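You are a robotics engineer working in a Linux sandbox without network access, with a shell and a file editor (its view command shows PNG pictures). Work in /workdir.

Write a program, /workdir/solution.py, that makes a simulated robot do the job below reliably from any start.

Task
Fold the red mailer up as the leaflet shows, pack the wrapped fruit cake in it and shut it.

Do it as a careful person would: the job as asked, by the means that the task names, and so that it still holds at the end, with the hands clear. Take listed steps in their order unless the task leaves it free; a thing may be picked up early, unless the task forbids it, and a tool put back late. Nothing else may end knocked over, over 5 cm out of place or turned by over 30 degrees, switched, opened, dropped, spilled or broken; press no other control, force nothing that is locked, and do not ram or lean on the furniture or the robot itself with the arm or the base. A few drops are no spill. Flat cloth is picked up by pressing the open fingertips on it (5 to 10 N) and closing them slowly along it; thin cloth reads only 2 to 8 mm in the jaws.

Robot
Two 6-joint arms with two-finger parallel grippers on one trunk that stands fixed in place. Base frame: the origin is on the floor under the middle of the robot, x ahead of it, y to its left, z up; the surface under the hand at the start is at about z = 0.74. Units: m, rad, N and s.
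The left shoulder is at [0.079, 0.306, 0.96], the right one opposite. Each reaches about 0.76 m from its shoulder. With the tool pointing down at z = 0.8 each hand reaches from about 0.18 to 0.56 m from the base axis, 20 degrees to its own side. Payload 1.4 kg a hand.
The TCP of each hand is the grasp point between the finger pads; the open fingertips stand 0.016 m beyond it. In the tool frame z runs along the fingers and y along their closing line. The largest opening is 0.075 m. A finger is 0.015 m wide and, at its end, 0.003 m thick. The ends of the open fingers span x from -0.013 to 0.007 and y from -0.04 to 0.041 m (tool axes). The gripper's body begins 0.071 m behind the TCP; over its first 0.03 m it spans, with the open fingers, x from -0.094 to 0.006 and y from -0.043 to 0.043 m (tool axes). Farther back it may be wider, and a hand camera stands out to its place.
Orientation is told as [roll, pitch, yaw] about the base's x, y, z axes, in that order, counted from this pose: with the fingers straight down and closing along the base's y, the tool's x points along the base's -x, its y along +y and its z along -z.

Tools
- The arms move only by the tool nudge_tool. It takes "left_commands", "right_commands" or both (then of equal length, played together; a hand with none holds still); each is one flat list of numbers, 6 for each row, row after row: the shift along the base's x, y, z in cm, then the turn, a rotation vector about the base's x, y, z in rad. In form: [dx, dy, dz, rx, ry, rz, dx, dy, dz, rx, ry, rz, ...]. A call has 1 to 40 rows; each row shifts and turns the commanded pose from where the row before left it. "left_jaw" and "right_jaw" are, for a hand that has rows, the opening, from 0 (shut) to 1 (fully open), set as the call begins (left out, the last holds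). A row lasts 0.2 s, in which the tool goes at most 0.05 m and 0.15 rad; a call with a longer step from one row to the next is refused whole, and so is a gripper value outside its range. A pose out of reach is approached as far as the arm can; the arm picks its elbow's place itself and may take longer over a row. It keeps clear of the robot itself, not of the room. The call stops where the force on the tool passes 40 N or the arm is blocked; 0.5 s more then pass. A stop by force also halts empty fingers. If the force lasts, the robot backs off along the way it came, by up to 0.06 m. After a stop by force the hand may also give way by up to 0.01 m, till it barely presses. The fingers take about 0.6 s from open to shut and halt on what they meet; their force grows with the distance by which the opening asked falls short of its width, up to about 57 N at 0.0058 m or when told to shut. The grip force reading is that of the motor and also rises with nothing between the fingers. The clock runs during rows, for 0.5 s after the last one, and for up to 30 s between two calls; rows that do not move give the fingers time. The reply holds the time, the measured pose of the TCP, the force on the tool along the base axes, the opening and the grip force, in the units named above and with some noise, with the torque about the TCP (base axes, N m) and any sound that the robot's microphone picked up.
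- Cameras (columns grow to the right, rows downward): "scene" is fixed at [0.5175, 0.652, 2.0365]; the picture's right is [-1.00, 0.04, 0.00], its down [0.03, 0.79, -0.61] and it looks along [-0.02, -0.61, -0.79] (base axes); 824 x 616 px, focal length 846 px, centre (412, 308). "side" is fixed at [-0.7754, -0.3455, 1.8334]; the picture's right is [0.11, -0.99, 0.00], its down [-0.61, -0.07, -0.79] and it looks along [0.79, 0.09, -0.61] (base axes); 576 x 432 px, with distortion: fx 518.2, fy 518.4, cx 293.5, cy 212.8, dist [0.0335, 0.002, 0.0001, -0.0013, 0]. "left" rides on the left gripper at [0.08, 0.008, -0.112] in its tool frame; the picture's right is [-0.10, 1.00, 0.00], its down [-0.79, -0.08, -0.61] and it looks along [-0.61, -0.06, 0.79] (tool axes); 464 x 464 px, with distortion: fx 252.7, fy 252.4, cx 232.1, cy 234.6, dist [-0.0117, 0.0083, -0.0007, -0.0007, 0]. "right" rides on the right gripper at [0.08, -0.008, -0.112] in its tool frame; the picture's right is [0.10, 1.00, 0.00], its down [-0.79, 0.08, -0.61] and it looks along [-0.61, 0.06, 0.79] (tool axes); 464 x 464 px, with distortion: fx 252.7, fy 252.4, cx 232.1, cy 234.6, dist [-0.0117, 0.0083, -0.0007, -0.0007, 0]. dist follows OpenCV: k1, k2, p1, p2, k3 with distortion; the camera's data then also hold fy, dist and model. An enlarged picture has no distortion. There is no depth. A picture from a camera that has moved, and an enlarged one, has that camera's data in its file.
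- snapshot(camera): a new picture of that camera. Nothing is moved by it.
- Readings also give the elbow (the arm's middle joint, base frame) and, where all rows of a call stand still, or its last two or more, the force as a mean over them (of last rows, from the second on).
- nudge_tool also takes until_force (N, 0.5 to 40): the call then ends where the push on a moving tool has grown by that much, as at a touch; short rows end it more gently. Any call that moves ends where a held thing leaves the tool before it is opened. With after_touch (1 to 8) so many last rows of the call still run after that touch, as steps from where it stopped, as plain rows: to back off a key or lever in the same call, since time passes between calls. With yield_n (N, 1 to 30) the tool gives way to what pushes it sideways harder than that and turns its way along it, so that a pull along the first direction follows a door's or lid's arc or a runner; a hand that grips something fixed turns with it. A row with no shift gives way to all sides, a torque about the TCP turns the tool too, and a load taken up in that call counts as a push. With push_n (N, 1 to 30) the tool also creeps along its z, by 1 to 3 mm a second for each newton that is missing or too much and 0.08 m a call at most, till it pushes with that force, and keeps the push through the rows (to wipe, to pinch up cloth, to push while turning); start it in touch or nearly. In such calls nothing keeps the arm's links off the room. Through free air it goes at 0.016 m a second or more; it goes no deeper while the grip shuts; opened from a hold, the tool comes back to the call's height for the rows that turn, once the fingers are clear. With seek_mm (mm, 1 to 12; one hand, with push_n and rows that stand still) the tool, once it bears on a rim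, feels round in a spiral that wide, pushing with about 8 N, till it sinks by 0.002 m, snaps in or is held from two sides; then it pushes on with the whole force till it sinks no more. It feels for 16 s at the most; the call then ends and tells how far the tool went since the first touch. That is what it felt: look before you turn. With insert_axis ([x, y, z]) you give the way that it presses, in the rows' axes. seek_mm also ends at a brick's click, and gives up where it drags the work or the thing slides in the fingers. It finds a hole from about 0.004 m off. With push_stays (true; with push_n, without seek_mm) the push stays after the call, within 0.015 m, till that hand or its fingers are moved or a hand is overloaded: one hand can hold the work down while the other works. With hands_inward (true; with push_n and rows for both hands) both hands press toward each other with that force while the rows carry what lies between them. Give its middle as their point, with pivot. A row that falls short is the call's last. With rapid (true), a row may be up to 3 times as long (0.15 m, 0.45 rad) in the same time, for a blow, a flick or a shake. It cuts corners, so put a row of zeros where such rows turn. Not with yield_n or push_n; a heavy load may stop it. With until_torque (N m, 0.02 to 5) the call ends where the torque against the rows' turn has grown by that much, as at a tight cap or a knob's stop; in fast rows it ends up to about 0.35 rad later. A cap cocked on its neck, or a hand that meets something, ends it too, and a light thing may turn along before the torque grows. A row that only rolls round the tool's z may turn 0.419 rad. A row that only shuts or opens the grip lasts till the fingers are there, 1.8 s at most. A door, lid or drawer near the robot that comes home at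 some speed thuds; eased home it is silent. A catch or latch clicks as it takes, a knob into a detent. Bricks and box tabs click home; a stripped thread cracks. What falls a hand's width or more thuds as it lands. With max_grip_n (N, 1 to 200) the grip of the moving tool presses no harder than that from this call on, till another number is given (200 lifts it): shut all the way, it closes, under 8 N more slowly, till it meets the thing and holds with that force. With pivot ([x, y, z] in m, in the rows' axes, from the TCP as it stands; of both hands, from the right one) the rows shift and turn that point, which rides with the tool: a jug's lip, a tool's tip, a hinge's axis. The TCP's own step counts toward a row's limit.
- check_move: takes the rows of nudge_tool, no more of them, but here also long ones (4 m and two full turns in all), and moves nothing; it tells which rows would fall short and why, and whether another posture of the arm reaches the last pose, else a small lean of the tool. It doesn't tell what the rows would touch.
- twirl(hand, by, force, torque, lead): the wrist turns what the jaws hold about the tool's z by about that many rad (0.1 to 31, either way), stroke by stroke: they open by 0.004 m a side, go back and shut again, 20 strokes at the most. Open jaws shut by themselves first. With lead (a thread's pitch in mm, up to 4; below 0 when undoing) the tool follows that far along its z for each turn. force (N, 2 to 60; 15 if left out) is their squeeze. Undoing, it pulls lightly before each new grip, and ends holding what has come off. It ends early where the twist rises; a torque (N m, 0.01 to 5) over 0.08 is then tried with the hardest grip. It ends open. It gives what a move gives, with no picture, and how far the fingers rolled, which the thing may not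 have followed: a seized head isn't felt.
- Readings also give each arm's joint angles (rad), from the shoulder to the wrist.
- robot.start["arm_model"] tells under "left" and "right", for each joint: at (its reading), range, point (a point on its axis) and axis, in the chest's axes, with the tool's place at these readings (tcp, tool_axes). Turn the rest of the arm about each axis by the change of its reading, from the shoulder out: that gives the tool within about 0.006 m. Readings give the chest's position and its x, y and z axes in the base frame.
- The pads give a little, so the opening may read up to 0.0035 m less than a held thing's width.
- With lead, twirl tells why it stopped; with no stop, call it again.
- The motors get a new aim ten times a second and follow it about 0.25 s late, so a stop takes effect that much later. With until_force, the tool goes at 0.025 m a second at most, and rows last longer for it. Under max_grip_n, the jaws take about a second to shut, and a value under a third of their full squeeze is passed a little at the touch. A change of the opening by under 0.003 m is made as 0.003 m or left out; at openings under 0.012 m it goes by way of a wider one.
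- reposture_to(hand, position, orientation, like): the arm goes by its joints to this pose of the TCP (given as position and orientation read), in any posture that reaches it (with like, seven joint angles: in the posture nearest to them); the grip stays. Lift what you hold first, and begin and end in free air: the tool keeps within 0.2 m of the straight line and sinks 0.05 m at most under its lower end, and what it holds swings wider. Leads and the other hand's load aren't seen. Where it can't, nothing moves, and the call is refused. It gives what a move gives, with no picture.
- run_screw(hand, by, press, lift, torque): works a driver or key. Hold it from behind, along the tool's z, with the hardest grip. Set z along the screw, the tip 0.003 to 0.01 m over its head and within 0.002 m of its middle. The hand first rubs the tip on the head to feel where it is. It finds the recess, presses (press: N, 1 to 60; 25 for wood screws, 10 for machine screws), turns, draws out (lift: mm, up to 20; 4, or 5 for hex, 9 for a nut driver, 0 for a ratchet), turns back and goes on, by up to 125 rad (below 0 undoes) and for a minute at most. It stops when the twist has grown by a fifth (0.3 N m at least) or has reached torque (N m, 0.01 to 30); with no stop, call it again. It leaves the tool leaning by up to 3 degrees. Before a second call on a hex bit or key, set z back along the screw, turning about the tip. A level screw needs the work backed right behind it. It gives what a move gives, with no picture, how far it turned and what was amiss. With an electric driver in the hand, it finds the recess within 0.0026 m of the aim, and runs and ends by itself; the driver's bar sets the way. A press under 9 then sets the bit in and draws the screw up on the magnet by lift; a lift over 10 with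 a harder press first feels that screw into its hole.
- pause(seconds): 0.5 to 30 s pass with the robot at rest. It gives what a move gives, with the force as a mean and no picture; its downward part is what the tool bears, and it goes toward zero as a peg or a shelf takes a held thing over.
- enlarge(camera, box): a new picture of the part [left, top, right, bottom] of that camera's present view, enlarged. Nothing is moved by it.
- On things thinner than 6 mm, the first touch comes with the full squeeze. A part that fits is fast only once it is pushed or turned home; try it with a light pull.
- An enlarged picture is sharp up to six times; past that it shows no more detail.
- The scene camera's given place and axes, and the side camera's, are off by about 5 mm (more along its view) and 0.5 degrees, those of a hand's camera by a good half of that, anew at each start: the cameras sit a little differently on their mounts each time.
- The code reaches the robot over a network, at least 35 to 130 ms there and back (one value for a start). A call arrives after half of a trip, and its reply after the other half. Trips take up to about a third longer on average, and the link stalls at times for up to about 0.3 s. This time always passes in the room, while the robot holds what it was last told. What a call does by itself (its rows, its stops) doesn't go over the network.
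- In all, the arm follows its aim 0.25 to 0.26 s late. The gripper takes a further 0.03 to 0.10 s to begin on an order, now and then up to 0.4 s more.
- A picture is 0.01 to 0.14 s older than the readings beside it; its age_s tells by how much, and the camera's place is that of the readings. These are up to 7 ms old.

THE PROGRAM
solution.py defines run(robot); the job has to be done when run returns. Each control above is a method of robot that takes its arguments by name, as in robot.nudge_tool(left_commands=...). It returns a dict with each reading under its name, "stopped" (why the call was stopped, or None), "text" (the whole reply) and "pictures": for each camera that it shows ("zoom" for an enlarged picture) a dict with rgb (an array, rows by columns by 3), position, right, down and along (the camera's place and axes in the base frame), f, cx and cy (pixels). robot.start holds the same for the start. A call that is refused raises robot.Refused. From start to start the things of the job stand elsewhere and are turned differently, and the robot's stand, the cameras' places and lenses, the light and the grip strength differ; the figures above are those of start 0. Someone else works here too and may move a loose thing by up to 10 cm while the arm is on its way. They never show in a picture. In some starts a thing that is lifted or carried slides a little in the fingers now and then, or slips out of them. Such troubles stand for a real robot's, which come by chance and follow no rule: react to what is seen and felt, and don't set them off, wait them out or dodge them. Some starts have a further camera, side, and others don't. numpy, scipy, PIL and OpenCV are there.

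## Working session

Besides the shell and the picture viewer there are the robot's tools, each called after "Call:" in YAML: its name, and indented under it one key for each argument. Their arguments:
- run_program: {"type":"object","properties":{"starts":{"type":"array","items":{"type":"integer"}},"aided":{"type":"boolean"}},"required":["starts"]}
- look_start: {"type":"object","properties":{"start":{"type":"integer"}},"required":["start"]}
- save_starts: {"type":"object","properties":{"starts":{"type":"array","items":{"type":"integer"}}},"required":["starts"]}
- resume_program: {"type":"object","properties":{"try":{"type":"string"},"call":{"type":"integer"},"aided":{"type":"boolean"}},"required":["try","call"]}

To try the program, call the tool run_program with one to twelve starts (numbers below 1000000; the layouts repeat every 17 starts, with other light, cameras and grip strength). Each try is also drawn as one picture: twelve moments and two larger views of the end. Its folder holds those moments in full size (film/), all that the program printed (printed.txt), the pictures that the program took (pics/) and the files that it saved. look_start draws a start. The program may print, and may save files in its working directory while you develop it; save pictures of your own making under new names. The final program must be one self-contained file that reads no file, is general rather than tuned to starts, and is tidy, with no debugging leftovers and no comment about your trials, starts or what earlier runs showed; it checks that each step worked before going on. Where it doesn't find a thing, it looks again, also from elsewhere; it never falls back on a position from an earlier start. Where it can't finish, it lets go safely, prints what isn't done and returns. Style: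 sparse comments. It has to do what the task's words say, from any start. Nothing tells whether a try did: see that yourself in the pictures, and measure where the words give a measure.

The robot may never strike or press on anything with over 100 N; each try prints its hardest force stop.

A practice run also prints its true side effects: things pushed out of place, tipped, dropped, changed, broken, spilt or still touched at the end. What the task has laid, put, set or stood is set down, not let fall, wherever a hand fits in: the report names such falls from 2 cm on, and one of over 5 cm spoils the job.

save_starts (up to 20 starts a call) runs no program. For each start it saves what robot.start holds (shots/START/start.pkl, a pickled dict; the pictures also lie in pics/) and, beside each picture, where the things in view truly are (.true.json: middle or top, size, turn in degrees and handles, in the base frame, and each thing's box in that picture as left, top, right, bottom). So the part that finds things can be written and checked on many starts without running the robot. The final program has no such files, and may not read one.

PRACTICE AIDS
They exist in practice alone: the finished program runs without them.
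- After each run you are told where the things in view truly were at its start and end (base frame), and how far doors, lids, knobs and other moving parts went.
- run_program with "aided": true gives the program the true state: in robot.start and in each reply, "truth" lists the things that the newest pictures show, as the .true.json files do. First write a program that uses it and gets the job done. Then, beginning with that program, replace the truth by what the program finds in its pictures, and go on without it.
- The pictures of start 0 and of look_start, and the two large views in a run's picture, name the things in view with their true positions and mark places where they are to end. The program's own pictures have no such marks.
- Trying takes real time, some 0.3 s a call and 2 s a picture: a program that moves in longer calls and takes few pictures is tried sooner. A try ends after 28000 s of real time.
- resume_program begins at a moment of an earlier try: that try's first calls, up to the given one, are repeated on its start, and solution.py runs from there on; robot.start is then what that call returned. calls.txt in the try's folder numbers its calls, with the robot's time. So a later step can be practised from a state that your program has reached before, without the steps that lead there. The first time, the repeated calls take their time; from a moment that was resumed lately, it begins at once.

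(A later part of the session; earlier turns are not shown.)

```bash
cd /workdir && cat k1.py
```

```text
"""Folds the red mailer, packs the fruit cake and shuts the lid.

Hand poses are those of the fingertips, in mm and degrees, in the mailer's frame:
origin on the table under the middle of its floor, x toward the lid, y to the left.
"""
from contextlib import suppress
from itertools import takewhile

import cv2
import numpy as np
from scipy import ndimage
from scipy.optimize import least_squares
from scipy.spatial.transform import Rotation

LEFT, RIGHT = 1, -1
SIDES = (LEFT, RIGHT)
NAME = {LEFT: 'left', RIGHT: 'right'}
JOINTS = [0, 1, 3, 4, 5, 6]
STIFFNESS = np.array([250, 300, 350, 22, 14, 10.0])
ARM_ERRORS = np.r_[np.radians([3] * 6), 2, 2, 2, np.radians([0.4] * 3), 2.5, 2.5, 5, np.radians([0.3] * 3), 0.005]
STRETCHED = np.array([0, 0, np.pi / 2, 0, np.pi / 2, 0])
DOWN = np.diag([-1.0, 1, -1])
X, Y, Z = np.eye(3)
TIP = 16.0
JAWS = 75.0
TABLE = 740.0
BASE = np.zeros(3)
SHIFT = 0.5


class Trouble(Exception):
    pass


def rot(vector):
    return cv2.Rodrigues(np.array(vector, float))[0]


def turn(axis, degrees):
    return rot(np.asarray(axis) * np.radians(degrees))


def rotvec(matrix):
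    return Rotation.from_matrix(matrix).as_rotvec()


def heading(degrees):
    return turn(Z, degrees)[:, 0]


def hand(side, boom, lean=0.0, toward=90.0):
    """Tool axes with the camera boom at an azimuth and the hand leaning toward another; mirrored for RIGHT."""
    return turn(heading(side * toward + 90), lean) @ turn(Z, side * boom - 180) @ DOWN


def at(side, x, y, z):
    return np.array([x, side * y, z], float)


def unit(vector):
    return np.asarray(vector, float) / np.linalg.norm(vector)


def push(force, offset):
    """The wrench of a force that the hand exerts at an offset from its fingertips."""
    return np.r_[force, np.cross(np.asarray(offset) / 1000, force)]


def picture_axes(picture):
    return Rotation.from_matrix(np.array([picture[k] for k in ('right', 'down', 'along')]).T).as_matrix()


class Arm:
    """Kinematics in the base frame (mm), with the joint offsets that the calibration finds."""

    def __init__(self, start, side):
        model, chest = start['arm_model'][NAME[side]], np.array(start['chest position'])
        axes = np.array(model['axis'])[JOINTS]
        self.zero = np.array(model['at'])[JOINTS]
        self.limits = np.array(model['range'])[JOINTS]
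        self.points = (np.array(model['point'])[JOINTS] + chest) * 1000
        self.axes = axes / np.linalg.norm(axes, axis=1)[:, None]
        self.tcp = (np.array(model['tcp']) + chest) * 1000
        self.tool = Rotation.from_matrix(np.array(model['tool_axes']).T).as_matrix()
        picture = start['pictures'][NAME[side]]
        self.eye = self.tool.T @ (np.array(picture['position']) * 1000 - self.tcp) - TIP * Z
        self.gaze = self.tool.T @ picture_axes(picture)
        self.tcp, self.tool, self.points, self.axes = self.chain(STRETCHED)
        self.zero = STRETCHED
        self.correct(np.zeros(len(ARM_ERRORS)))

    def correct(self, errors):
        self.errors = errors
        self.offsets, self.shift, tilt, self.mount, twist, (self.depth,) = np.split(errors * ARM_ERRORS, [6, 9, 12, 15, 18])
        self.tilt, self.twist = rot(tilt), rot(twist)

    def chain(self, q):
        R, t, points, axes = np.eye(3), np.zeros(3), [], []
        for point, axis, angle in zip(self.points, self.axes, q - self.zero):
            point, axis = R @ point + t, R @ axis
            points.append(point)
            axes.append(axis)
            step = rot(axis * angle)
            R, t = step @ R, step @ (t - point) + point
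        return R @ self.tcp + t, R @ self.tool, np.array(points), np.array(axes)

    def pose(self, readings):
        """Where the fingertips truly are, and the tool's axes."""
        tcp, R = self.chain(readings + self.offsets)[:2]
        return self.points[0] + self.shift + self.tilt @ (tcp + TIP * R[:, 2] - self.points[0]), self.tilt @ R

    def camera(self, readings):
        tip, R = self.pose(readings)
        return tip + R @ (self.eye + self.gaze @ self.mount), R @ self.twist @ self.gaze

    def give(self, q, wrench):
        """How far the soft joints yield while the fingertips exert a wrench."""
        tcp, R, points, axes = self.chain(q)
        return (np.cross(axes, (tcp + TIP * R[:, 2] - points) / 1000) @ wrench[:3] + axes @ wrench[3:]) / STIFFNESS

    def posture(self, tip, R):
        """Joint angles that put the fingertips there, or None."""
        P, sign = self.points, np.sign(self.axes.sum(1))
        knuckle = np.array([P[4, 0], P[0, 1], P[5, 2]])
        whole = R @ self.tool.T
        wrist = tip - R[:, 2] * TIP - whole @ (self.tcp - knuckle) - P[0]
        swing = np.arctan2(wrist[1], wrist[0])
        pitch, yaw, roll = Rotation.from_matrix(rot(-swing * Z) @ whole).as_euler('YZX')
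        upper, fore, last = (complex(v[2], v[0]) for v in (P[2] - P[1], P[3] - P[2], knuckle - P[3]))
        span = complex(wrist[2] + P[0, 2] - P[1, 2], np.hypot(*wrist[:2]) + P[0, 0] - P[1, 0]) - last * np.exp(1j * pitch)
        cosine = (abs(span) ** 2 - abs(upper) ** 2 - abs(fore) ** 2) / (2 * abs(upper) * abs(fore))
        if abs(cosine) > 0.985:
            return None
        elbow = np.arccos(cosine) - np.angle(fore / upper)
        shoulder = np.angle(span / (upper + fore * np.exp(1j * elbow)))
        return sign * [swing, shoulder, elbow, (pitch - shoulder - elbow + np.pi) % (2 * np.pi) - np.pi, yaw, roll] + STRETCHED

    def solve(self, tip, R):
        """The readings at which the fingertips are truly there, or None."""
        q = self.posture(self.points[0] + (tip - self.shift - self.points[0]) @ self.tilt, self.tilt.T @ R)
        return q - self.offsets if q is not None and self.margin(q - self.offsets) > 0.03 else None

    def joints_of(self, picture):
        R = picture_axes(picture) @ self.gaze.T
        return self.posture(np.array(picture['position']) * 1000 - R @ self.eye, R)

    def margin(self, q):
        return min((q - self.limits[:, 0]).min(), (self.limits[:, 1] - q).min())


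def mirrored(points):
    return [(x, -y) for x, y in points]


def symmetric(points):
    return points + mirrored(points)[::-1]


def blank():
    """The panels of the die-cut card: parent, a point of the crease, the crease's axis, outline. The floor can rock on the table."""
    panels = {
        'floor': (None, (61.5, 0), Y, symmetric([(-61.5, 108.2), (61.5, 108.2)])),
        'front': ('floor', (-61.5, 0), Y, symmetric([(-114, 3), (-118, 9), (-124, 10.6), (-124, 105), (-61.5, 105)])),
        'back': ('floor', (61.5, 0), -Y, symmetric([(61.5, 105), (124.6, 105)])),
        'lid': ('back', (124.6, 0), -Y, symmetric([(124.6, 96.6), (243.6, 96.6)])),
        'flap': ('lid', (243.6, 0), -Y, symmetric([(243.6, 91.6), (277, 91.6), (286, 90), (293, 85), (297.5, 78), (299, 70)])),
    }
    ear = [(64.3, 105), (64.3, 157), (68, 161), (106.5, 161), (120.3, 136), (122, 105)]
    inner = [(58.7, 178), (55.8, 237.5), (44, 237.5), (42, 240.5), (22, 240.5), (20, 237.5)]
    wing = [(127, 96.6), (128, 104), (133, 115), (143, 126), (158, 138), (177, 149.7), (218, 149.7), (236.5, 96.6)]
    for s in SIDES:
        for name, parent, crease, outline in (
                ('front ear', 'front', 105, [(-x, y) for x, y in ear]),
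                ('back ear', 'back', 105, ear),
                ('outer', 'floor', 108.2, [(-62.7, 108.2), (-62.7, 171.3), (62.7, 171.3), (62.7, 108.2)]),
                ('rim', ('outer', s), 171.3, [(-58.7, 171.3), (-58.7, 178), (58.7, 178), (58.7, 171.3)]),
                ('inner', ('rim', s), 178, inner + [(-x, y) for x, y in inner[::-1]]),
                ('wing', 'lid', 96.6, wing)):
            panels[name, s] = (parent, (0, s * crease), s * X, outline if s > 0 else mirrored(outline))
    return panels


PANELS = blank()
CARD = 3.0


def placement(panel, angles):
    """Rotation and shift that take a point of the flat card to where the folds have brought it."""
    parent, crease, axis, _ = PANELS[panel]
    R, t = placement(parent, angles) if parent else (np.eye(3), np.zeros(3))
    fold, crease = turn(axis, angles.get(panel, 0)), np.r_[crease, CARD / 2]
    return R @ fold, R @ (crease - fold @ crease) + t


def on(panel, point, angles):
    R, t = placement(panel, angles)
    return np.asarray(point, float) @ R.T + t


class Hands:
    """Moves both hands along paths given in the mailer's frame."""

    def __init__(self, robot, start):
        self.robot, self.reply, self.clicks = robot, robot.start, 0
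        self.angles = dict.fromkeys(PANELS, 0.0)
        self.arms = {s: Arm(start, s) for s in SIDES}
        self.origin, self.axes = TABLE * Z, np.eye(3)
        self.sync()

    def read(self, side, what):
        return self.reply[f'{NAME[side]}_{what}']

    def joints(self, side):
        return np.array(self.read(side, 'joint angles'))[JOINTS]

    def opening(self, side):
        return self.read(side, 'opening') * 1000

    def reading(self, side):
        return np.array(self.read(side, 'position')) * 1000, Rotation.from_euler('xyz', self.read(side, 'orientation')).as_matrix() @ DOWN

    def tip(self, side):
        tip, R = self.arms[side].pose(self.joints(side))
        return self.axes.T @ (tip - self.origin), self.axes.T @ R

    def sync(self):
        self.sent, self.rests = {s: self.reading(s) for s in SIDES}, dict.fromkeys(SIDES, 0)
        self.aim_here()

    def trim(self, side):
        """At rest in free air the readings scatter round the commanded pose, which a stop leaves unknown."""
        self.rests[side] += 1
        (p0, R0), (p, R), share = self.sent[side], self.reading(side), 1 / self.rests[side]
        self.sent[side] = p0 + share * (p - p0), rot(share * rotvec(R @ R0.T)) @ R0

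    def aim_here(self):
        self.aim = {s: (*self.tip(s), np.zeros(6)) for s in SIDES}

    def set_frame(self, pose):
        origin, axes = np.r_[pose[:2], TABLE], turn(Z, pose[2])
        change, shift = axes.T @ self.axes, axes.T @ (self.origin - origin)
        self.aim = {s: (change @ p + shift, change @ R, np.r_[change @ w[:3], change @ w[3:]])
                    for s, (p, R, w) in self.aim.items()}
        self.origin, self.axes = origin, axes

    def solve(self, side, point, R, slack=0):
        """Joint readings for a pose, or None; the hand may turn by the slack to get there."""
        arm, point = self.arms[side], self.origin + self.axes @ point
        across = unit(np.cross(point - arm.points[0], Z))
        turns = ((0, Z), *((sign * angle, axis) for angle in range(2, slack + 1, 2)
                           for axis in (across, np.cross(across, Z), Z) for sign in (1, -1)))
        found = (arm.solve(point, turn(axis, angle) @ self.axes @ R) for angle, axis in turns)
        return next((q for q in found if q is not None), None)

    def reaches(self, side, *path):
        """Whether the arm gets to all these poses, and a little beyond."""
        beyond = self.origin - self.arms[side].points[0]
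        return all(self.solve(side, point + spare * unit(point + beyond @ self.axes), R) is not None
                   for point, R in path for spare in (0, 6))

    def postures(self, side, start, goal, count):
        """Joint angles along a straight move, or along a move by the joints where that leaves the arm's reach."""
        (p0, R0), (p, R) = start, goal
        spin, shares = rotvec(R @ R0.T), np.arange(count + 1) / count
        angles = [self.solve(side, p0 + f * (p - p0), rot(f * spin) @ R0, 18) for f in shares]
        if angles[-1] is None:
            raise Trouble(f'the {NAME[side]} hand cannot reach {np.round(p)}')
        if any(q is None for q in angles[1:]):
            first = self.joints(side) if angles[0] is None else angles[0]
            angles = [first + f * (angles[-1] - first) for f in shares]
        return zip(shares[1:], angles[1:])

    def rows(self, side, path, step):
        arm, rows, sent, (p0, R0, w0) = self.arms[side], [], self.sent[side], self.aim[side]
        for p, R, *wrench in path:
            p, R = p0 if p is None else np.array(p, float), R0 if R is None else R
            w = np.r_[wrench[0], 0, 0, 0][:6] if wrench else np.zeros(6)
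            count = int(max(np.linalg.norm(p - p0) / step, np.linalg.norm(rotvec(R @ R0.T)) / min(0.13, step / 120),
                            np.linalg.norm((w - w0)[:3]) / 5)) + 1
            for f, q in self.postures(side, (p0, R0), (p, R), count):
                load = ((w0 + f * (w - w0)).reshape(2, 3) @ self.axes.T).ravel()
                new = arm.chain(q + arm.give(q, load))[:2]
                row = np.r_[(new[0] - sent[0]) / 10, rotvec(new[1] @ sent[1].T)]
                parts = int(max(np.linalg.norm(row[:3]) / 4.9, np.linalg.norm(row[3:]) / 0.148)) + 1
                rows += [(row / parts).tolist()] * parts
                sent = new
            p0, R0, w0 = p, R, w
        return rows, sent, (p0, R0, w0)

    def move(self, paths, step=40, hold=0, jaws=None, force=200, carrying=False):
        """Runs a path of (point, axes[, wrench]) for one hand or both; None keeps the point or axes."""
        plans = {s: self.rows(s, path, step) for s, path in paths.items()}
        count = max(len(plan[0]) for plan in plans.values()) + hold
        options = {} if jaws is None else {'max_grip_n': force, **{f'{NAME[s]}_jaw': jaws / JAWS for s in paths}}
        for s, (_, sent, aim) in plans.items():
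            self.sent[s], self.aim[s] = sent, aim
        for first in range(0, count, 40):
            for s, (rows, _, _) in plans.items():
                options[f'{NAME[s]}_commands'] = sum((rows + [[0.0] * 6] * count)[first:min(count, first + 40)], [])
            self.reply, options = self.robot.nudge_tool(**options), {}
            self.clicks += self.reply['text'].count('click')
            if self.reply['stopped'] or 'out of reach' in self.reply['text']:
                aims = dict(self.aim)
                self.sync()
                if 'left the tool' in self.reply['text'] and not carrying:
                    return self.move({s: [aims[s]] for s in SIDES}, step=10, hold=hold, carrying=True)
                raise Trouble(self.reply['stopped'] or 'an arm fell short of its aim')

    def go(self, side, *path, **options):
        self.move({side: path}, **options)

    def grip(self, side, opening, force=200, hold=4):
        self.go(side, self.aim[side], jaws=opening, force=force, hold=hold)

    def wait(self, seconds):
        self.reply = self.robot.pause(seconds=seconds)
```

```bash
cd /workdir && cp clean.py solution.py && mkdir -p old/ctx13 && cp k1.py f1.py p1.py p2.py p3.py f2.py p4.py j1.py dev.py clean.py old/ctx13/ && cat f1.py
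```

```text
def sole(R, opening=0.0):
    """How far the lowest corner of the fingertips lies below their middle."""
    return 6 * abs(R[2, 0]) + (opening / 2 + 3) * abs(R[2, 1])


def blend(x, knots, axes):
    """Tool axes part way along a list of them."""
    place = np.interp(x, knots, range(len(knots)))
    i = min(int(place), len(knots) - 2)
    return rot((place - i) * rotvec(axes[i + 1] @ axes[i].T)) @ axes[i]


def normal(panel, angles):
    return placement(panel, angles)[0][:, 2]


def press(rig, side, point, R, force):
    """Comes down on the card with shut fingers and keeps leaning on it."""
    point = point + sole(R) * Z
    rig.go(side, (point + 12 * Z, R))
    rig.go(side, (point - 3.5 * Z, R), step=4, hold=1, tag='touch')
    rig.go(side, (point - force / 7 * Z, R, -force * Z), hold=1, tag='press')
    if rig.tip(side)[0][2] < point[2] - 16:
        raise Trouble('a finger slid off the card')


def release(rig, side, height=110):
    point, R, _ = rig.aim[side]
    rig.go(side, (point + 5 * Z, R), (point + 18 * Z, R), (np.r_[point[:2], height], R))


def hold_flat(rig, side):
    R = hand(side, 170, 8)
    rig.go(side, (at(side, 0, 205, 100), R), (on('floor', at(side, 0, 205, 20), rig.angles), R), jaws=0)
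    press(rig, side, at(side, 0, 205, CARD), R, 22)


def inside(side):
    return hand(side, 180, 24, 180)


def hold_floor(rig, side):
    R = inside(side)
    rig.go(side, (at(side, -45, 130, 170), R), (at(side, -35, 62, 110), R), (at(side, -22, 62, 45), R), jaws=0)
    press(rig, side, at(side, -10, 62, CARD), R, 12)


def leave_floor(rig, side):
    point, R, _ = rig.aim[side]
    rig.go(side, (point + 5 * Z, R), (point + (-10, 0, 45), R), (point + (-25, 0, 110), R), (at(side, -45, 130, 170), R))


def hold_rim(rig, side):
    R = hand(side, 180, 34, 100)
    rig.go(side, (at(side, -30, 190, 170), R), (at(side, -20, 150, 130), R), (at(side, 0, 112, 90), R), jaws=0)
    press(rig, side, at(side, 0, 103, 66.5), R, 24)


def leave_rim(rig, side):
    point, R, _ = rig.aim[side]
    rig.go(side, (point, R), (point + 8 * Z, R), (at(side, 0, 112, 90), R), (at(side, -20, 150, 130), R), (at(side, -30, 190, 170), R))


def take_front(rig, side, y, lean=0, force=35):
    """Grips the standing front wall by its faces; a mailer that has rocked onto its lid is set level."""
    def grasp(floor, reach):
        angles = {**rig.angles, 'floor': floor}
        return on('front', at(side, -61.5 - reach, y, 1.5), angles), turn(Y, floor + angles['front'] - 90) @ hand(side, 90, lean)

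    rocked = rig.angles['floor']
    above, R = grasp(rocked, 85)
    rig.go(side, (above + 50 * Z, R), (above, R), jaws=32)
    rig.go(side, grasp(rocked, 24), hold=1)
    rig.grip(side, 0, force)
    if not 0.5 < rig.opening(side) < 6:
        raise Trouble('the front wall is not in the fingers')
    if rocked > 4:
        rig.go(side, grasp(rocked / 2, 24), grasp(0, 24), step=15)
    return grasp(0, 24)


def let_go(rig, side, opening=28, lift=75):
    point, R, _ = rig.aim[side]
    rig.go(side, (point, R))
    rig.grip(side, opening)
    rig.go(side, (point - lift * R[:, 2], R), tag='let go')


def on_front(side, angle, force=4.2):
    """A fingertip on the free edge of the front wall, later on its outside."""
    angles = {'front': angle}
    along, _, square = placement('front', angles)[0].T
    if angle < 90:
        point = on('front', at(side, -124, 78, 0), angles) - (np.interp(angle, [30, 70], [-1, 4]), 0, np.interp(angle, [30, 70], [20, 14]))
    else:
        point = on('front', at(side, -112, 78, -4), angles)
    R = turn(Y, np.interp(angle, [30, 70], [-20, 0])) @ hand(side, 90, 25)
    return point, R, force * (square + along * np.interp(angle, [15, 70], [1.8, 0]))


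def fold_front_wall(rig, side, top):
    """Lifts the wall by the corner that juts over the table's edge, and bends it far past upright."""
    first = max(rig.angles['front'], 0)
    start, R, _ = on_front(side, first, 0)
    holding = hand(-side, 180, 25)
    rig.move({-side: [(at(side, 20, 15, 70), holding)], side: [(at(side, -135, 88, 100), R)]}, jaws=0)
    press(rig, -side, at(side, 20, 15, CARD), holding, 20)
    rig.go(side, (start + at(side, -14, 6, 40), R), (start + at(side, -12, 6, 0), R), step=20)
    rig.go(side, *[(start, R, force * X) for force in np.linspace(0, 7 if first < 20 else 1, 5)], step=4, hold=1, tag='edge')
    angles = np.r_[np.linspace(3, 60, 16), np.linspace(70, top, 12)]
    rig.go(side, *[on_front(side, a, np.interp(a, [120, 156], [4.2, 7.5])) for a in angles if a > first], tag='arc')
    rig.wait(10)
    rig.go(side, *[on_front(side, a, f) for a, f in ((148, 3), (140, 2), (125, 1.5), (110, 1), (95, 0), (80, 0))], tag='off')
    rig.move({s: [(rig.aim[s][0] + 5 * Z, None), (np.r_[rig.aim[s][0][:2], 110], None)] for s in SIDES}, tag='front done')


def behind_lid(side, angle, moment=1.0, x=None):
    """A fingertip on the outside of the lid, bending the back wall to this angle."""
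    x = x or np.interp(angle, [20, 80, 95, 112], [280, 262, 258, 232])
    angles = {'back': angle, 'lid': min(moment, 1) * np.interp(x, [124, 260], [0, 11])}
    point = on('lid', at(side, x, 55, np.interp(angle, [20, 80, 112], [-20, -14, -3])), angles)
    axes = [hand(side, *way) for way in ((218, 56, 133), (160, 50, 115), (105, 14, 70), (120, 10, 150))]
    return point, blend(angle, [50, 90, 115, 145], axes), moment * 270 / (x - 61.5) * normal('lid', angles)


def beside_lid(side, angle, y=175):
    point, R, _ = behind_lid(side, angle, 0)
    return at(side, point[0], y, point[2]), R


def break_back_crease(rig, side):
    """One hand pins the back wall, the other swings the floor up by the front wall; let down again, the lid stands off the table."""
    grip, R = take_front(rig, side, 50, 25)
    pinning, hinge, foot = hand(-side, 90, 26, 120), np.array([61.5, 0, 1.5]), np.array([-61.5, 0, 1.5])
    rig.go(-side, (at(-side, 95, 75, 110), pinning), jaws=0)
    press(rig, -side, at(-side, 95, 55, CARD), pinning, 24)

    def swung(angle, strain=0.0):
        floor, wall = turn(Y, angle), turn(Y, min(angle, 22))
        return hinge + floor @ (foot - hinge) + wall @ (grip - foot), wall @ R, 3 * strain * floor[:, 2]

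    rig.go(side, *[swung(a, 1) for a in np.linspace(6, 68, 9)], step=20, tag='swung')
    rig.wait(9)
    rig.go(side, *[swung(a) for a in (58, 47, 36)], step=20, tag='eased')
    rig.go(-side, (None, None), (rig.aim[-side][0] + 20 * Z, None), (at(-side, 85, 130, 150), pinning), tag='released')
    rig.go(side, *[swung(a) for a in (26, 15, 6, 0)], step=15, tag='lowered')
    let_go(rig, side, JAWS, 120)


def crease_back_wall(rig, side, top):
    start = min(rig.angles['back'] - 6, 75)
    hold_flat(rig, -side)
    rig.go(side, (at(side, 60, 215, 190), hand(side, 170, 40, 120)), beside_lid(side, start), jaws=0)
    rig.go(side, behind_lid(side, start, 0), tag='under')
    rig.go(side, *[behind_lid(side, a, np.interp(a, [start, 100], [0, 1])) for a in np.linspace(start, 122, 10)], tag='arc')
    slide = [behind_lid(side, 122, 0.8, x) for x in (200, 170, 140, 113)]
    rig.go(side, *slide, step=15, tag='slid')
    rig.go(side, *[behind_lid(side, a, np.interp(a, [122, 156], [0.9, 1.45]), 113) for a in np.linspace(126, top, 6)], tag='pressed')
    rig.wait(10)
    rig.go(side, *[behind_lid(side, a, 0.6, 113) for a in (top - 8, 136, 128)], *slide[::-1],
           *[behind_lid(side, a, np.interp(a, [90, 140], [0, 1])) for a in (122, 114, 106, 100, 94, 88, 82, 78)], tag='off')
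    rig.go(side, beside_lid(side, 78, 190))
    release(rig, -side)


def on_ear(side, wall, angles, angle, moment=1.0):
    """A fingertip on the outside of an ear, bending it to this angle. The back ear is pushed low, or its wall would give."""
    ear = (f'{wall} ear', side)
    angles = {**angles, ear: angle}
    if wall == 'back':
        R = blend(angle, [0, 70, 140], [hand(side, 200, 54, 108), hand(side, 208, 54, 118), hand(side, 222, 54, 138)])
        x, y = np.interp(angle, [40, 100], [73.5, 93.5]), np.interp(angle, [40, 100], [148, 141])
    else:
        angles[wall] += moment * np.interp(angle, [95, 145], [max(90 - angles[wall], 6), 0])
        R, x, y = hand(side, 242, 12, 125), np.interp(angle, [50, 110], [-88, -95.5]), 142
    return on(ear, at(side, x, y, -4), angles), R, moment * 2.3 * normal(ear, angles)


def fold_ear(rig, side, wall, edge, top):
    """A side panel that may jut over the table's edge is never pressed."""
    (hold_flat if side == edge else hold_floor)(rig, -side)
    start, R, _ = on_ear(side, wall, rig.angles, 0, 0)
    if wall == 'back':
        start = start + 32 * X
        way = [at(side, 30, 195, 110), at(side, start[0], 178, 70), at(side, start[0], 165, 25), start]
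    else:
        start = start - 36 * X
        way = [np.r_[start[:2], 100], start]
    rig.go(side, *[(point, R) for point in way], jaws=0, tag='at ear')
    rig.go(side, *[on_ear(side, wall, rig.angles, a, np.interp(a, [-10, 10], [0, 1])) for a in np.linspace(-10, top, 14)], tag='ear')
    rig.wait(10)
    path = [on_ear(side, wall, rig.angles, a, np.interp(a, [85, top], [0, 1])) for a in np.linspace(top - 10, 75, 6)]
    point, R, _ = path[-1]
    rig.go(side, *path, (point - 75 * R[:, 2], R), tag='off')
    (release if side == edge else leave_floor)(rig, -side)


def hold_upright(rig, side, y, lean, force):
    """Grips the front wall, sets it upright and presses the mailer down by it."""
    grip, R = take_front(rig, side, y, lean, 200)
    foot, upright = np.array([-61.5, 0, 1.5]), turn(Y, 90 - rig.angles['front'])
    grip, R = foot + upright @ (grip - foot), upright @ R
    rig.go(side, (grip, R, -force * Z), tag='upright')
    return grip, R


def crease_side(rig, side, top=64):
    """Rolls the mailer over the foot of a side wall, so that the table bends that wall up."""
    grip, R = hold_upright(rig, side, 68, -12, 4)
    hinge = at(side, 0, 108.2, 0)

    def rolled(angle, moment):
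        roll = turn(X, -side * angle)
        point = hinge + roll @ (grip - hinge)
        return point, roll @ R, np.r_[0, 0, -4, push(-4 * Z, hinge - point)[3] - side * 0.17 * moment, 0, 0]

    rig.go(side, *[rolled(a, 1) for a in np.linspace(8, top, 8)], tag='rolled')
    rig.wait(8)
    rig.go(side, *[rolled(a, a > 40) for a in np.linspace(top - 8, 0, 8)], (grip, R), tag='back')
    let_go(rig, side)


def over_wall(side):
    """The inner fingertip's way up a side panel and over the wall's top, with the force it needs."""
    for a in (25, 35, 47, 60, 75, 88):
        c, s, _ = heading(a)
        yield at(side, -8, 108 + 125 * c + np.interp(a, [25, 35, 60], [14, 0, 4]), 125 * s - 20), 1.3 * (a > 30) * at(side, 0, -1, c)
    for a in (0, 20, 40, 60, 80, 100, 115):
        c, s, _ = heading(a)
        yield at(side, -8, 106 - 41 * s + 3 * c, 66 + 41 * c + 3 * s), 3.7 * at(side, 0, -c, -s)


def square_back_wall(rig, side):
    """Folding the ears has opened the wall; while it leans, they stand too high for the inner wall to pass."""
    start = min(rig.angles['back'] - 10, 68)
    rig.go(side, (at(side, 0, 210, 190), hand(side, 170, 40, 120)), beside_lid(side, start), behind_lid(side, start, 0), jaws=0, tag='behind')
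    rig.go(side, *[behind_lid(side, a, 0.3) for a in (72, 84, 94)], hold=8, tag='squared')
    rig.go(side, behind_lid(side, 85, 0), step=8)
    rig.go(side, behind_lid(side, 72, 0), beside_lid(side, 72, 190), (at(side, 0, 230, 190), hand(side, 170, 40, 120)), tag='off')


def seat_tabs(rig, side):
    """Squeezes the double wall, then strokes it downward with a light grip until the tabs click into their slots."""
    R, before = inside(side), rig.clicks
    rig.go(side, (at(side, -8, 104, 19), R), jaws=0, hold=4, tag='squeeze'); st(rig, side)
    width = rig.opening(side)
    for tighter in (0.3, 0.8, 0, 1.3) * 2:
        rig.go(side, (at(side, -8, 105, 20), R), jaws=14, hold=3, tag='open'); st(rig, side)
        rig.grip(side, width - tighter); rig.say('again', [side]); st(rig, side)
        rig.go(side, (at(side, -8, 105, 11), R, -6 * Z), step=2, hold=2, tag='slide'); st(rig, side)
        if rig.clicks >= before + 2:
            return


def roll_side(rig, side):
    """Raises a side wall, rolls its inner wall over the ears and presses the tabs home."""
    grip, held = hold_upright(rig, -side, 62, 28, 12)
    square_back_wall(rig, side)
    R, half, path = inside(side), at(side, 0, 25.5, 0), []
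    for i, (point, force) in enumerate(over_wall(side)):
        lean = turn(X, -side * np.interp(i, [2, 6], [25, 0]))
        path.append((point + lean @ half, lean @ R, push(force, -lean @ half)))
    rig.go(side, (np.r_[path[0][0][:2], 150], path[0][1]), path[0], jaws=48, tag='outside')
    rig.go(side, *path[1:], step=20, tag='roll')
    for opening, z in ((44, 35), (37, 22), (29, 17)):
        rig.go(side, (at(side, -8, 110.5 - opening / 2, z), R), jaws=opening, tag='close')
    rig.go(-side, (grip, held), tag='eased')
    seat_tabs(rig, side)
    rig.go(side, (at(side, -8, 105, 12), R), (at(side, -8, 105, 85), R), jaws=26, tag='up')
    rig.grip(side, 0, hold=2)
    press(rig, side, at(side, -8, 103, 66.5), R, 22)
    rig.go(side, (None, None), (at(side, -8, 105, 90), R), (at(side, -25, 105, 120), R), (at(side, -45, 150, 170), R), tag='pressed')
    let_go(rig, -side)


def on_wing(side, angles, angle, moment=1.0):
    """A fingertip on the outside of a lid wing, bending it to this angle."""
    wing = ('wing', side)
    angles = {**angles, wing: angle, 'lid': angles['lid'] + 8 * moment * heading(angle)[0]}
    R = blend(angle, [0, 70], [hand(side, 228, 42, 122), hand(side, 232, 34, 122)])
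    return on(wing, at(side, 180, 139, -5), angles), R, moment * 3.5 * normal(wing, angles)


def fold_wing(rig, side, top):
    grip, held = take_front(rig, -side, 45, 25)
    rig.go(-side, (grip, held, -8 * Z), tag='holding')
    start, R, _ = on_wing(side, rig.angles, 0, 0)
    rig.go(side, (at(side, 10, 190, 140), R), (at(side, start[0] + 10, 172, 122), R), (start + 11 * X, R), jaws=0, tag='at wing')
    rig.go(side, *[on_wing(side, rig.angles, a, min(1, a / 12)) for a in np.linspace(0, top, 12)], tag='wing')
    rig.wait(8)
    path = [on_wing(side, rig.angles, a, np.interp(a, [85, top], [0, 1])) for a in np.linspace(top - 10, 70, 6)]
    rig.go(side, *path, (at(side, -20, 190, 150), None), tag='off')
    let_go(rig, -side)


def on_flap_edge(side, lid, flap, strain=0.0):
    """The tuck flap's free edge between the fingers."""
    angles = {'back': 90, 'lid': lid, 'flap': flap}
    into, across = -at(side, *heading(18)), -side * Z
    R = placement('flap', angles)[0] @ np.c_[np.cross(across, into), across, into]
    return on('flap', at(side, 268, 55, 1.5), angles), R, strain * np.r_[-3.6 * normal('lid', angles), -0.2 * Y]


def crease_flap(rig, side, top):
    hold_rim(rig, -side)
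    grip, R, _ = on_flap_edge(side, rig.angles['lid'], max(rig.angles['flap'], 20))
    rig.go(side, (at(side, -20, 130, 250), R), (grip - 45 * R[:, 2], R), jaws=64, tag='over flap')
    rig.go(side, (grip, R), hold=1)
    rig.grip(side, 0, 35)
    if not 0.5 < rig.opening(side) < 8:
        raise Trouble('the tuck flap is not in the fingers')
    rig.go(side, *[on_flap_edge(side, *way) for way in ((-5, 50, 0.6), (-12, 75, 1), (-24, 95, 1), (-36, top, 1))], hold=2, tag='creased')
    rig.wait(5)
    back = ((-27, 100, 0.6), (-15, 80, 0.2), (0, 62, -0.3), (12, 60, -0.3), (0, 60, 0))
    rig.go(side, *[on_flap_edge(side, *way) for way in back], step=20, tag='relaxed')
    rig.grip(side, 50)
    grip, R, _ = rig.aim[side]
    rig.go(side, (grip - 55 * R[:, 2], R), tag='let go')
    leave_rim(rig, -side)


def on_lid(side, angle, moment=1.0):
    """A fingertip on the outside of the lid."""
    angles = {'back': 90, 'lid': angle}
    point = on('lid', at(side, 226, -15, np.interp(angle, [0, 30], [-15, -4.5])), angles)
    return point, hand(side, 90, 32, 130), moment * 2.8 * normal('lid', angles)


def crease_lid(rig, side):
    hold_rim(rig, -side)
    first = rig.angles['lid'] - 5
    start, R, _ = on_lid(side, first, 0)
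    rig.go(side, (at(side, 20, 20, 255), R), (np.r_[start[:2] - (10, 0), 228], R), (start, R), jaws=0, tag='behind')
    rig.go(side, *[on_lid(side, a, np.clip(a / 10, 0, 1)) for a in np.linspace(first + 5, 85, 14)], step=25, tag='lid')
    rig.wait(8)
    rig.go(side, *[on_lid(side, a, 0) for a in (75, 60, 45, 35)], step=15, tag='eased')
    rig.go(side, (rig.aim[side][0] + 50 * Z, None))
    leave_rim(rig, -side)


def on_flap(side, lid, flap, strain=0.85, reach=31):
    """A fingertip on the outside of the tuck flap, with the force that holds flap and lid at these angles."""
    angles = {'back': 90, 'lid': lid, 'flap': flap}
    along, _, square = placement('flap', angles)[0].T
    bend = 5 * (flap - 57) / reach
    pull = (7 * (lid - 46) - bend * (reach + 119 * heading(flap)[0])) / 119
    return on('flap', at(side, 243.6 + reach, -15, -4.5), angles), hand(side, 90, 32, 130), strain * (bend * square + pull * along)


def tuck_flap(rig, side):
    """Bends the flap in behind the front wall, then presses the lid down."""
    hold_rim(rig, -side)
    start, R, _ = on_flap(side, rig.angles['lid'], rig.angles['flap'], 0)
    rig.go(side, (start + at(side, -8, 40, 80), R), (start + (-8, 0, 30), R), (start + (-4, 0, 10), R), jaws=0)
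    rig.go(side, (start, R), step=15, tag='on flap')
    spot, held, down = rig.aim[-side]
    for way in ((60, 70), (64, 80), (61, 90), (57, 100), (57, 108), (64, 108), (72, 105)):
        point, R, force = on_flap(side, *way)
        rig.move({side: [(point, R, force)], -side: [(spot, held, down[:3] - 0.5 * force[0] * X)]}, step=6, hold=1, tag=str(way))
    rig.move({side: [(point + (-3, 0, 0), R), (point + (-16, 0, 6), R)], -side: [(spot, held, down)]}, step=5, tag='eased')
    rig.go(side, ((-75, 0, 135), R), tag='off')
    rig.go(side, ((-35, 0, 135), R), ((-45, 0, 74), R, -2 * Z), step=10, tag='down')
    leave_rim(rig, -side)
    rig.go(side, ((-48, 0, 69), R, -8 * Z), step=5, tag='shut')
    rig.wait(10)
    rig.go(side, ((-48, 0, 74), R), ((-48, 0, 87), R), step=2, tag='eased')
    rig.go(side, (at(side, -70, 60, 160), R), tag='up')
```

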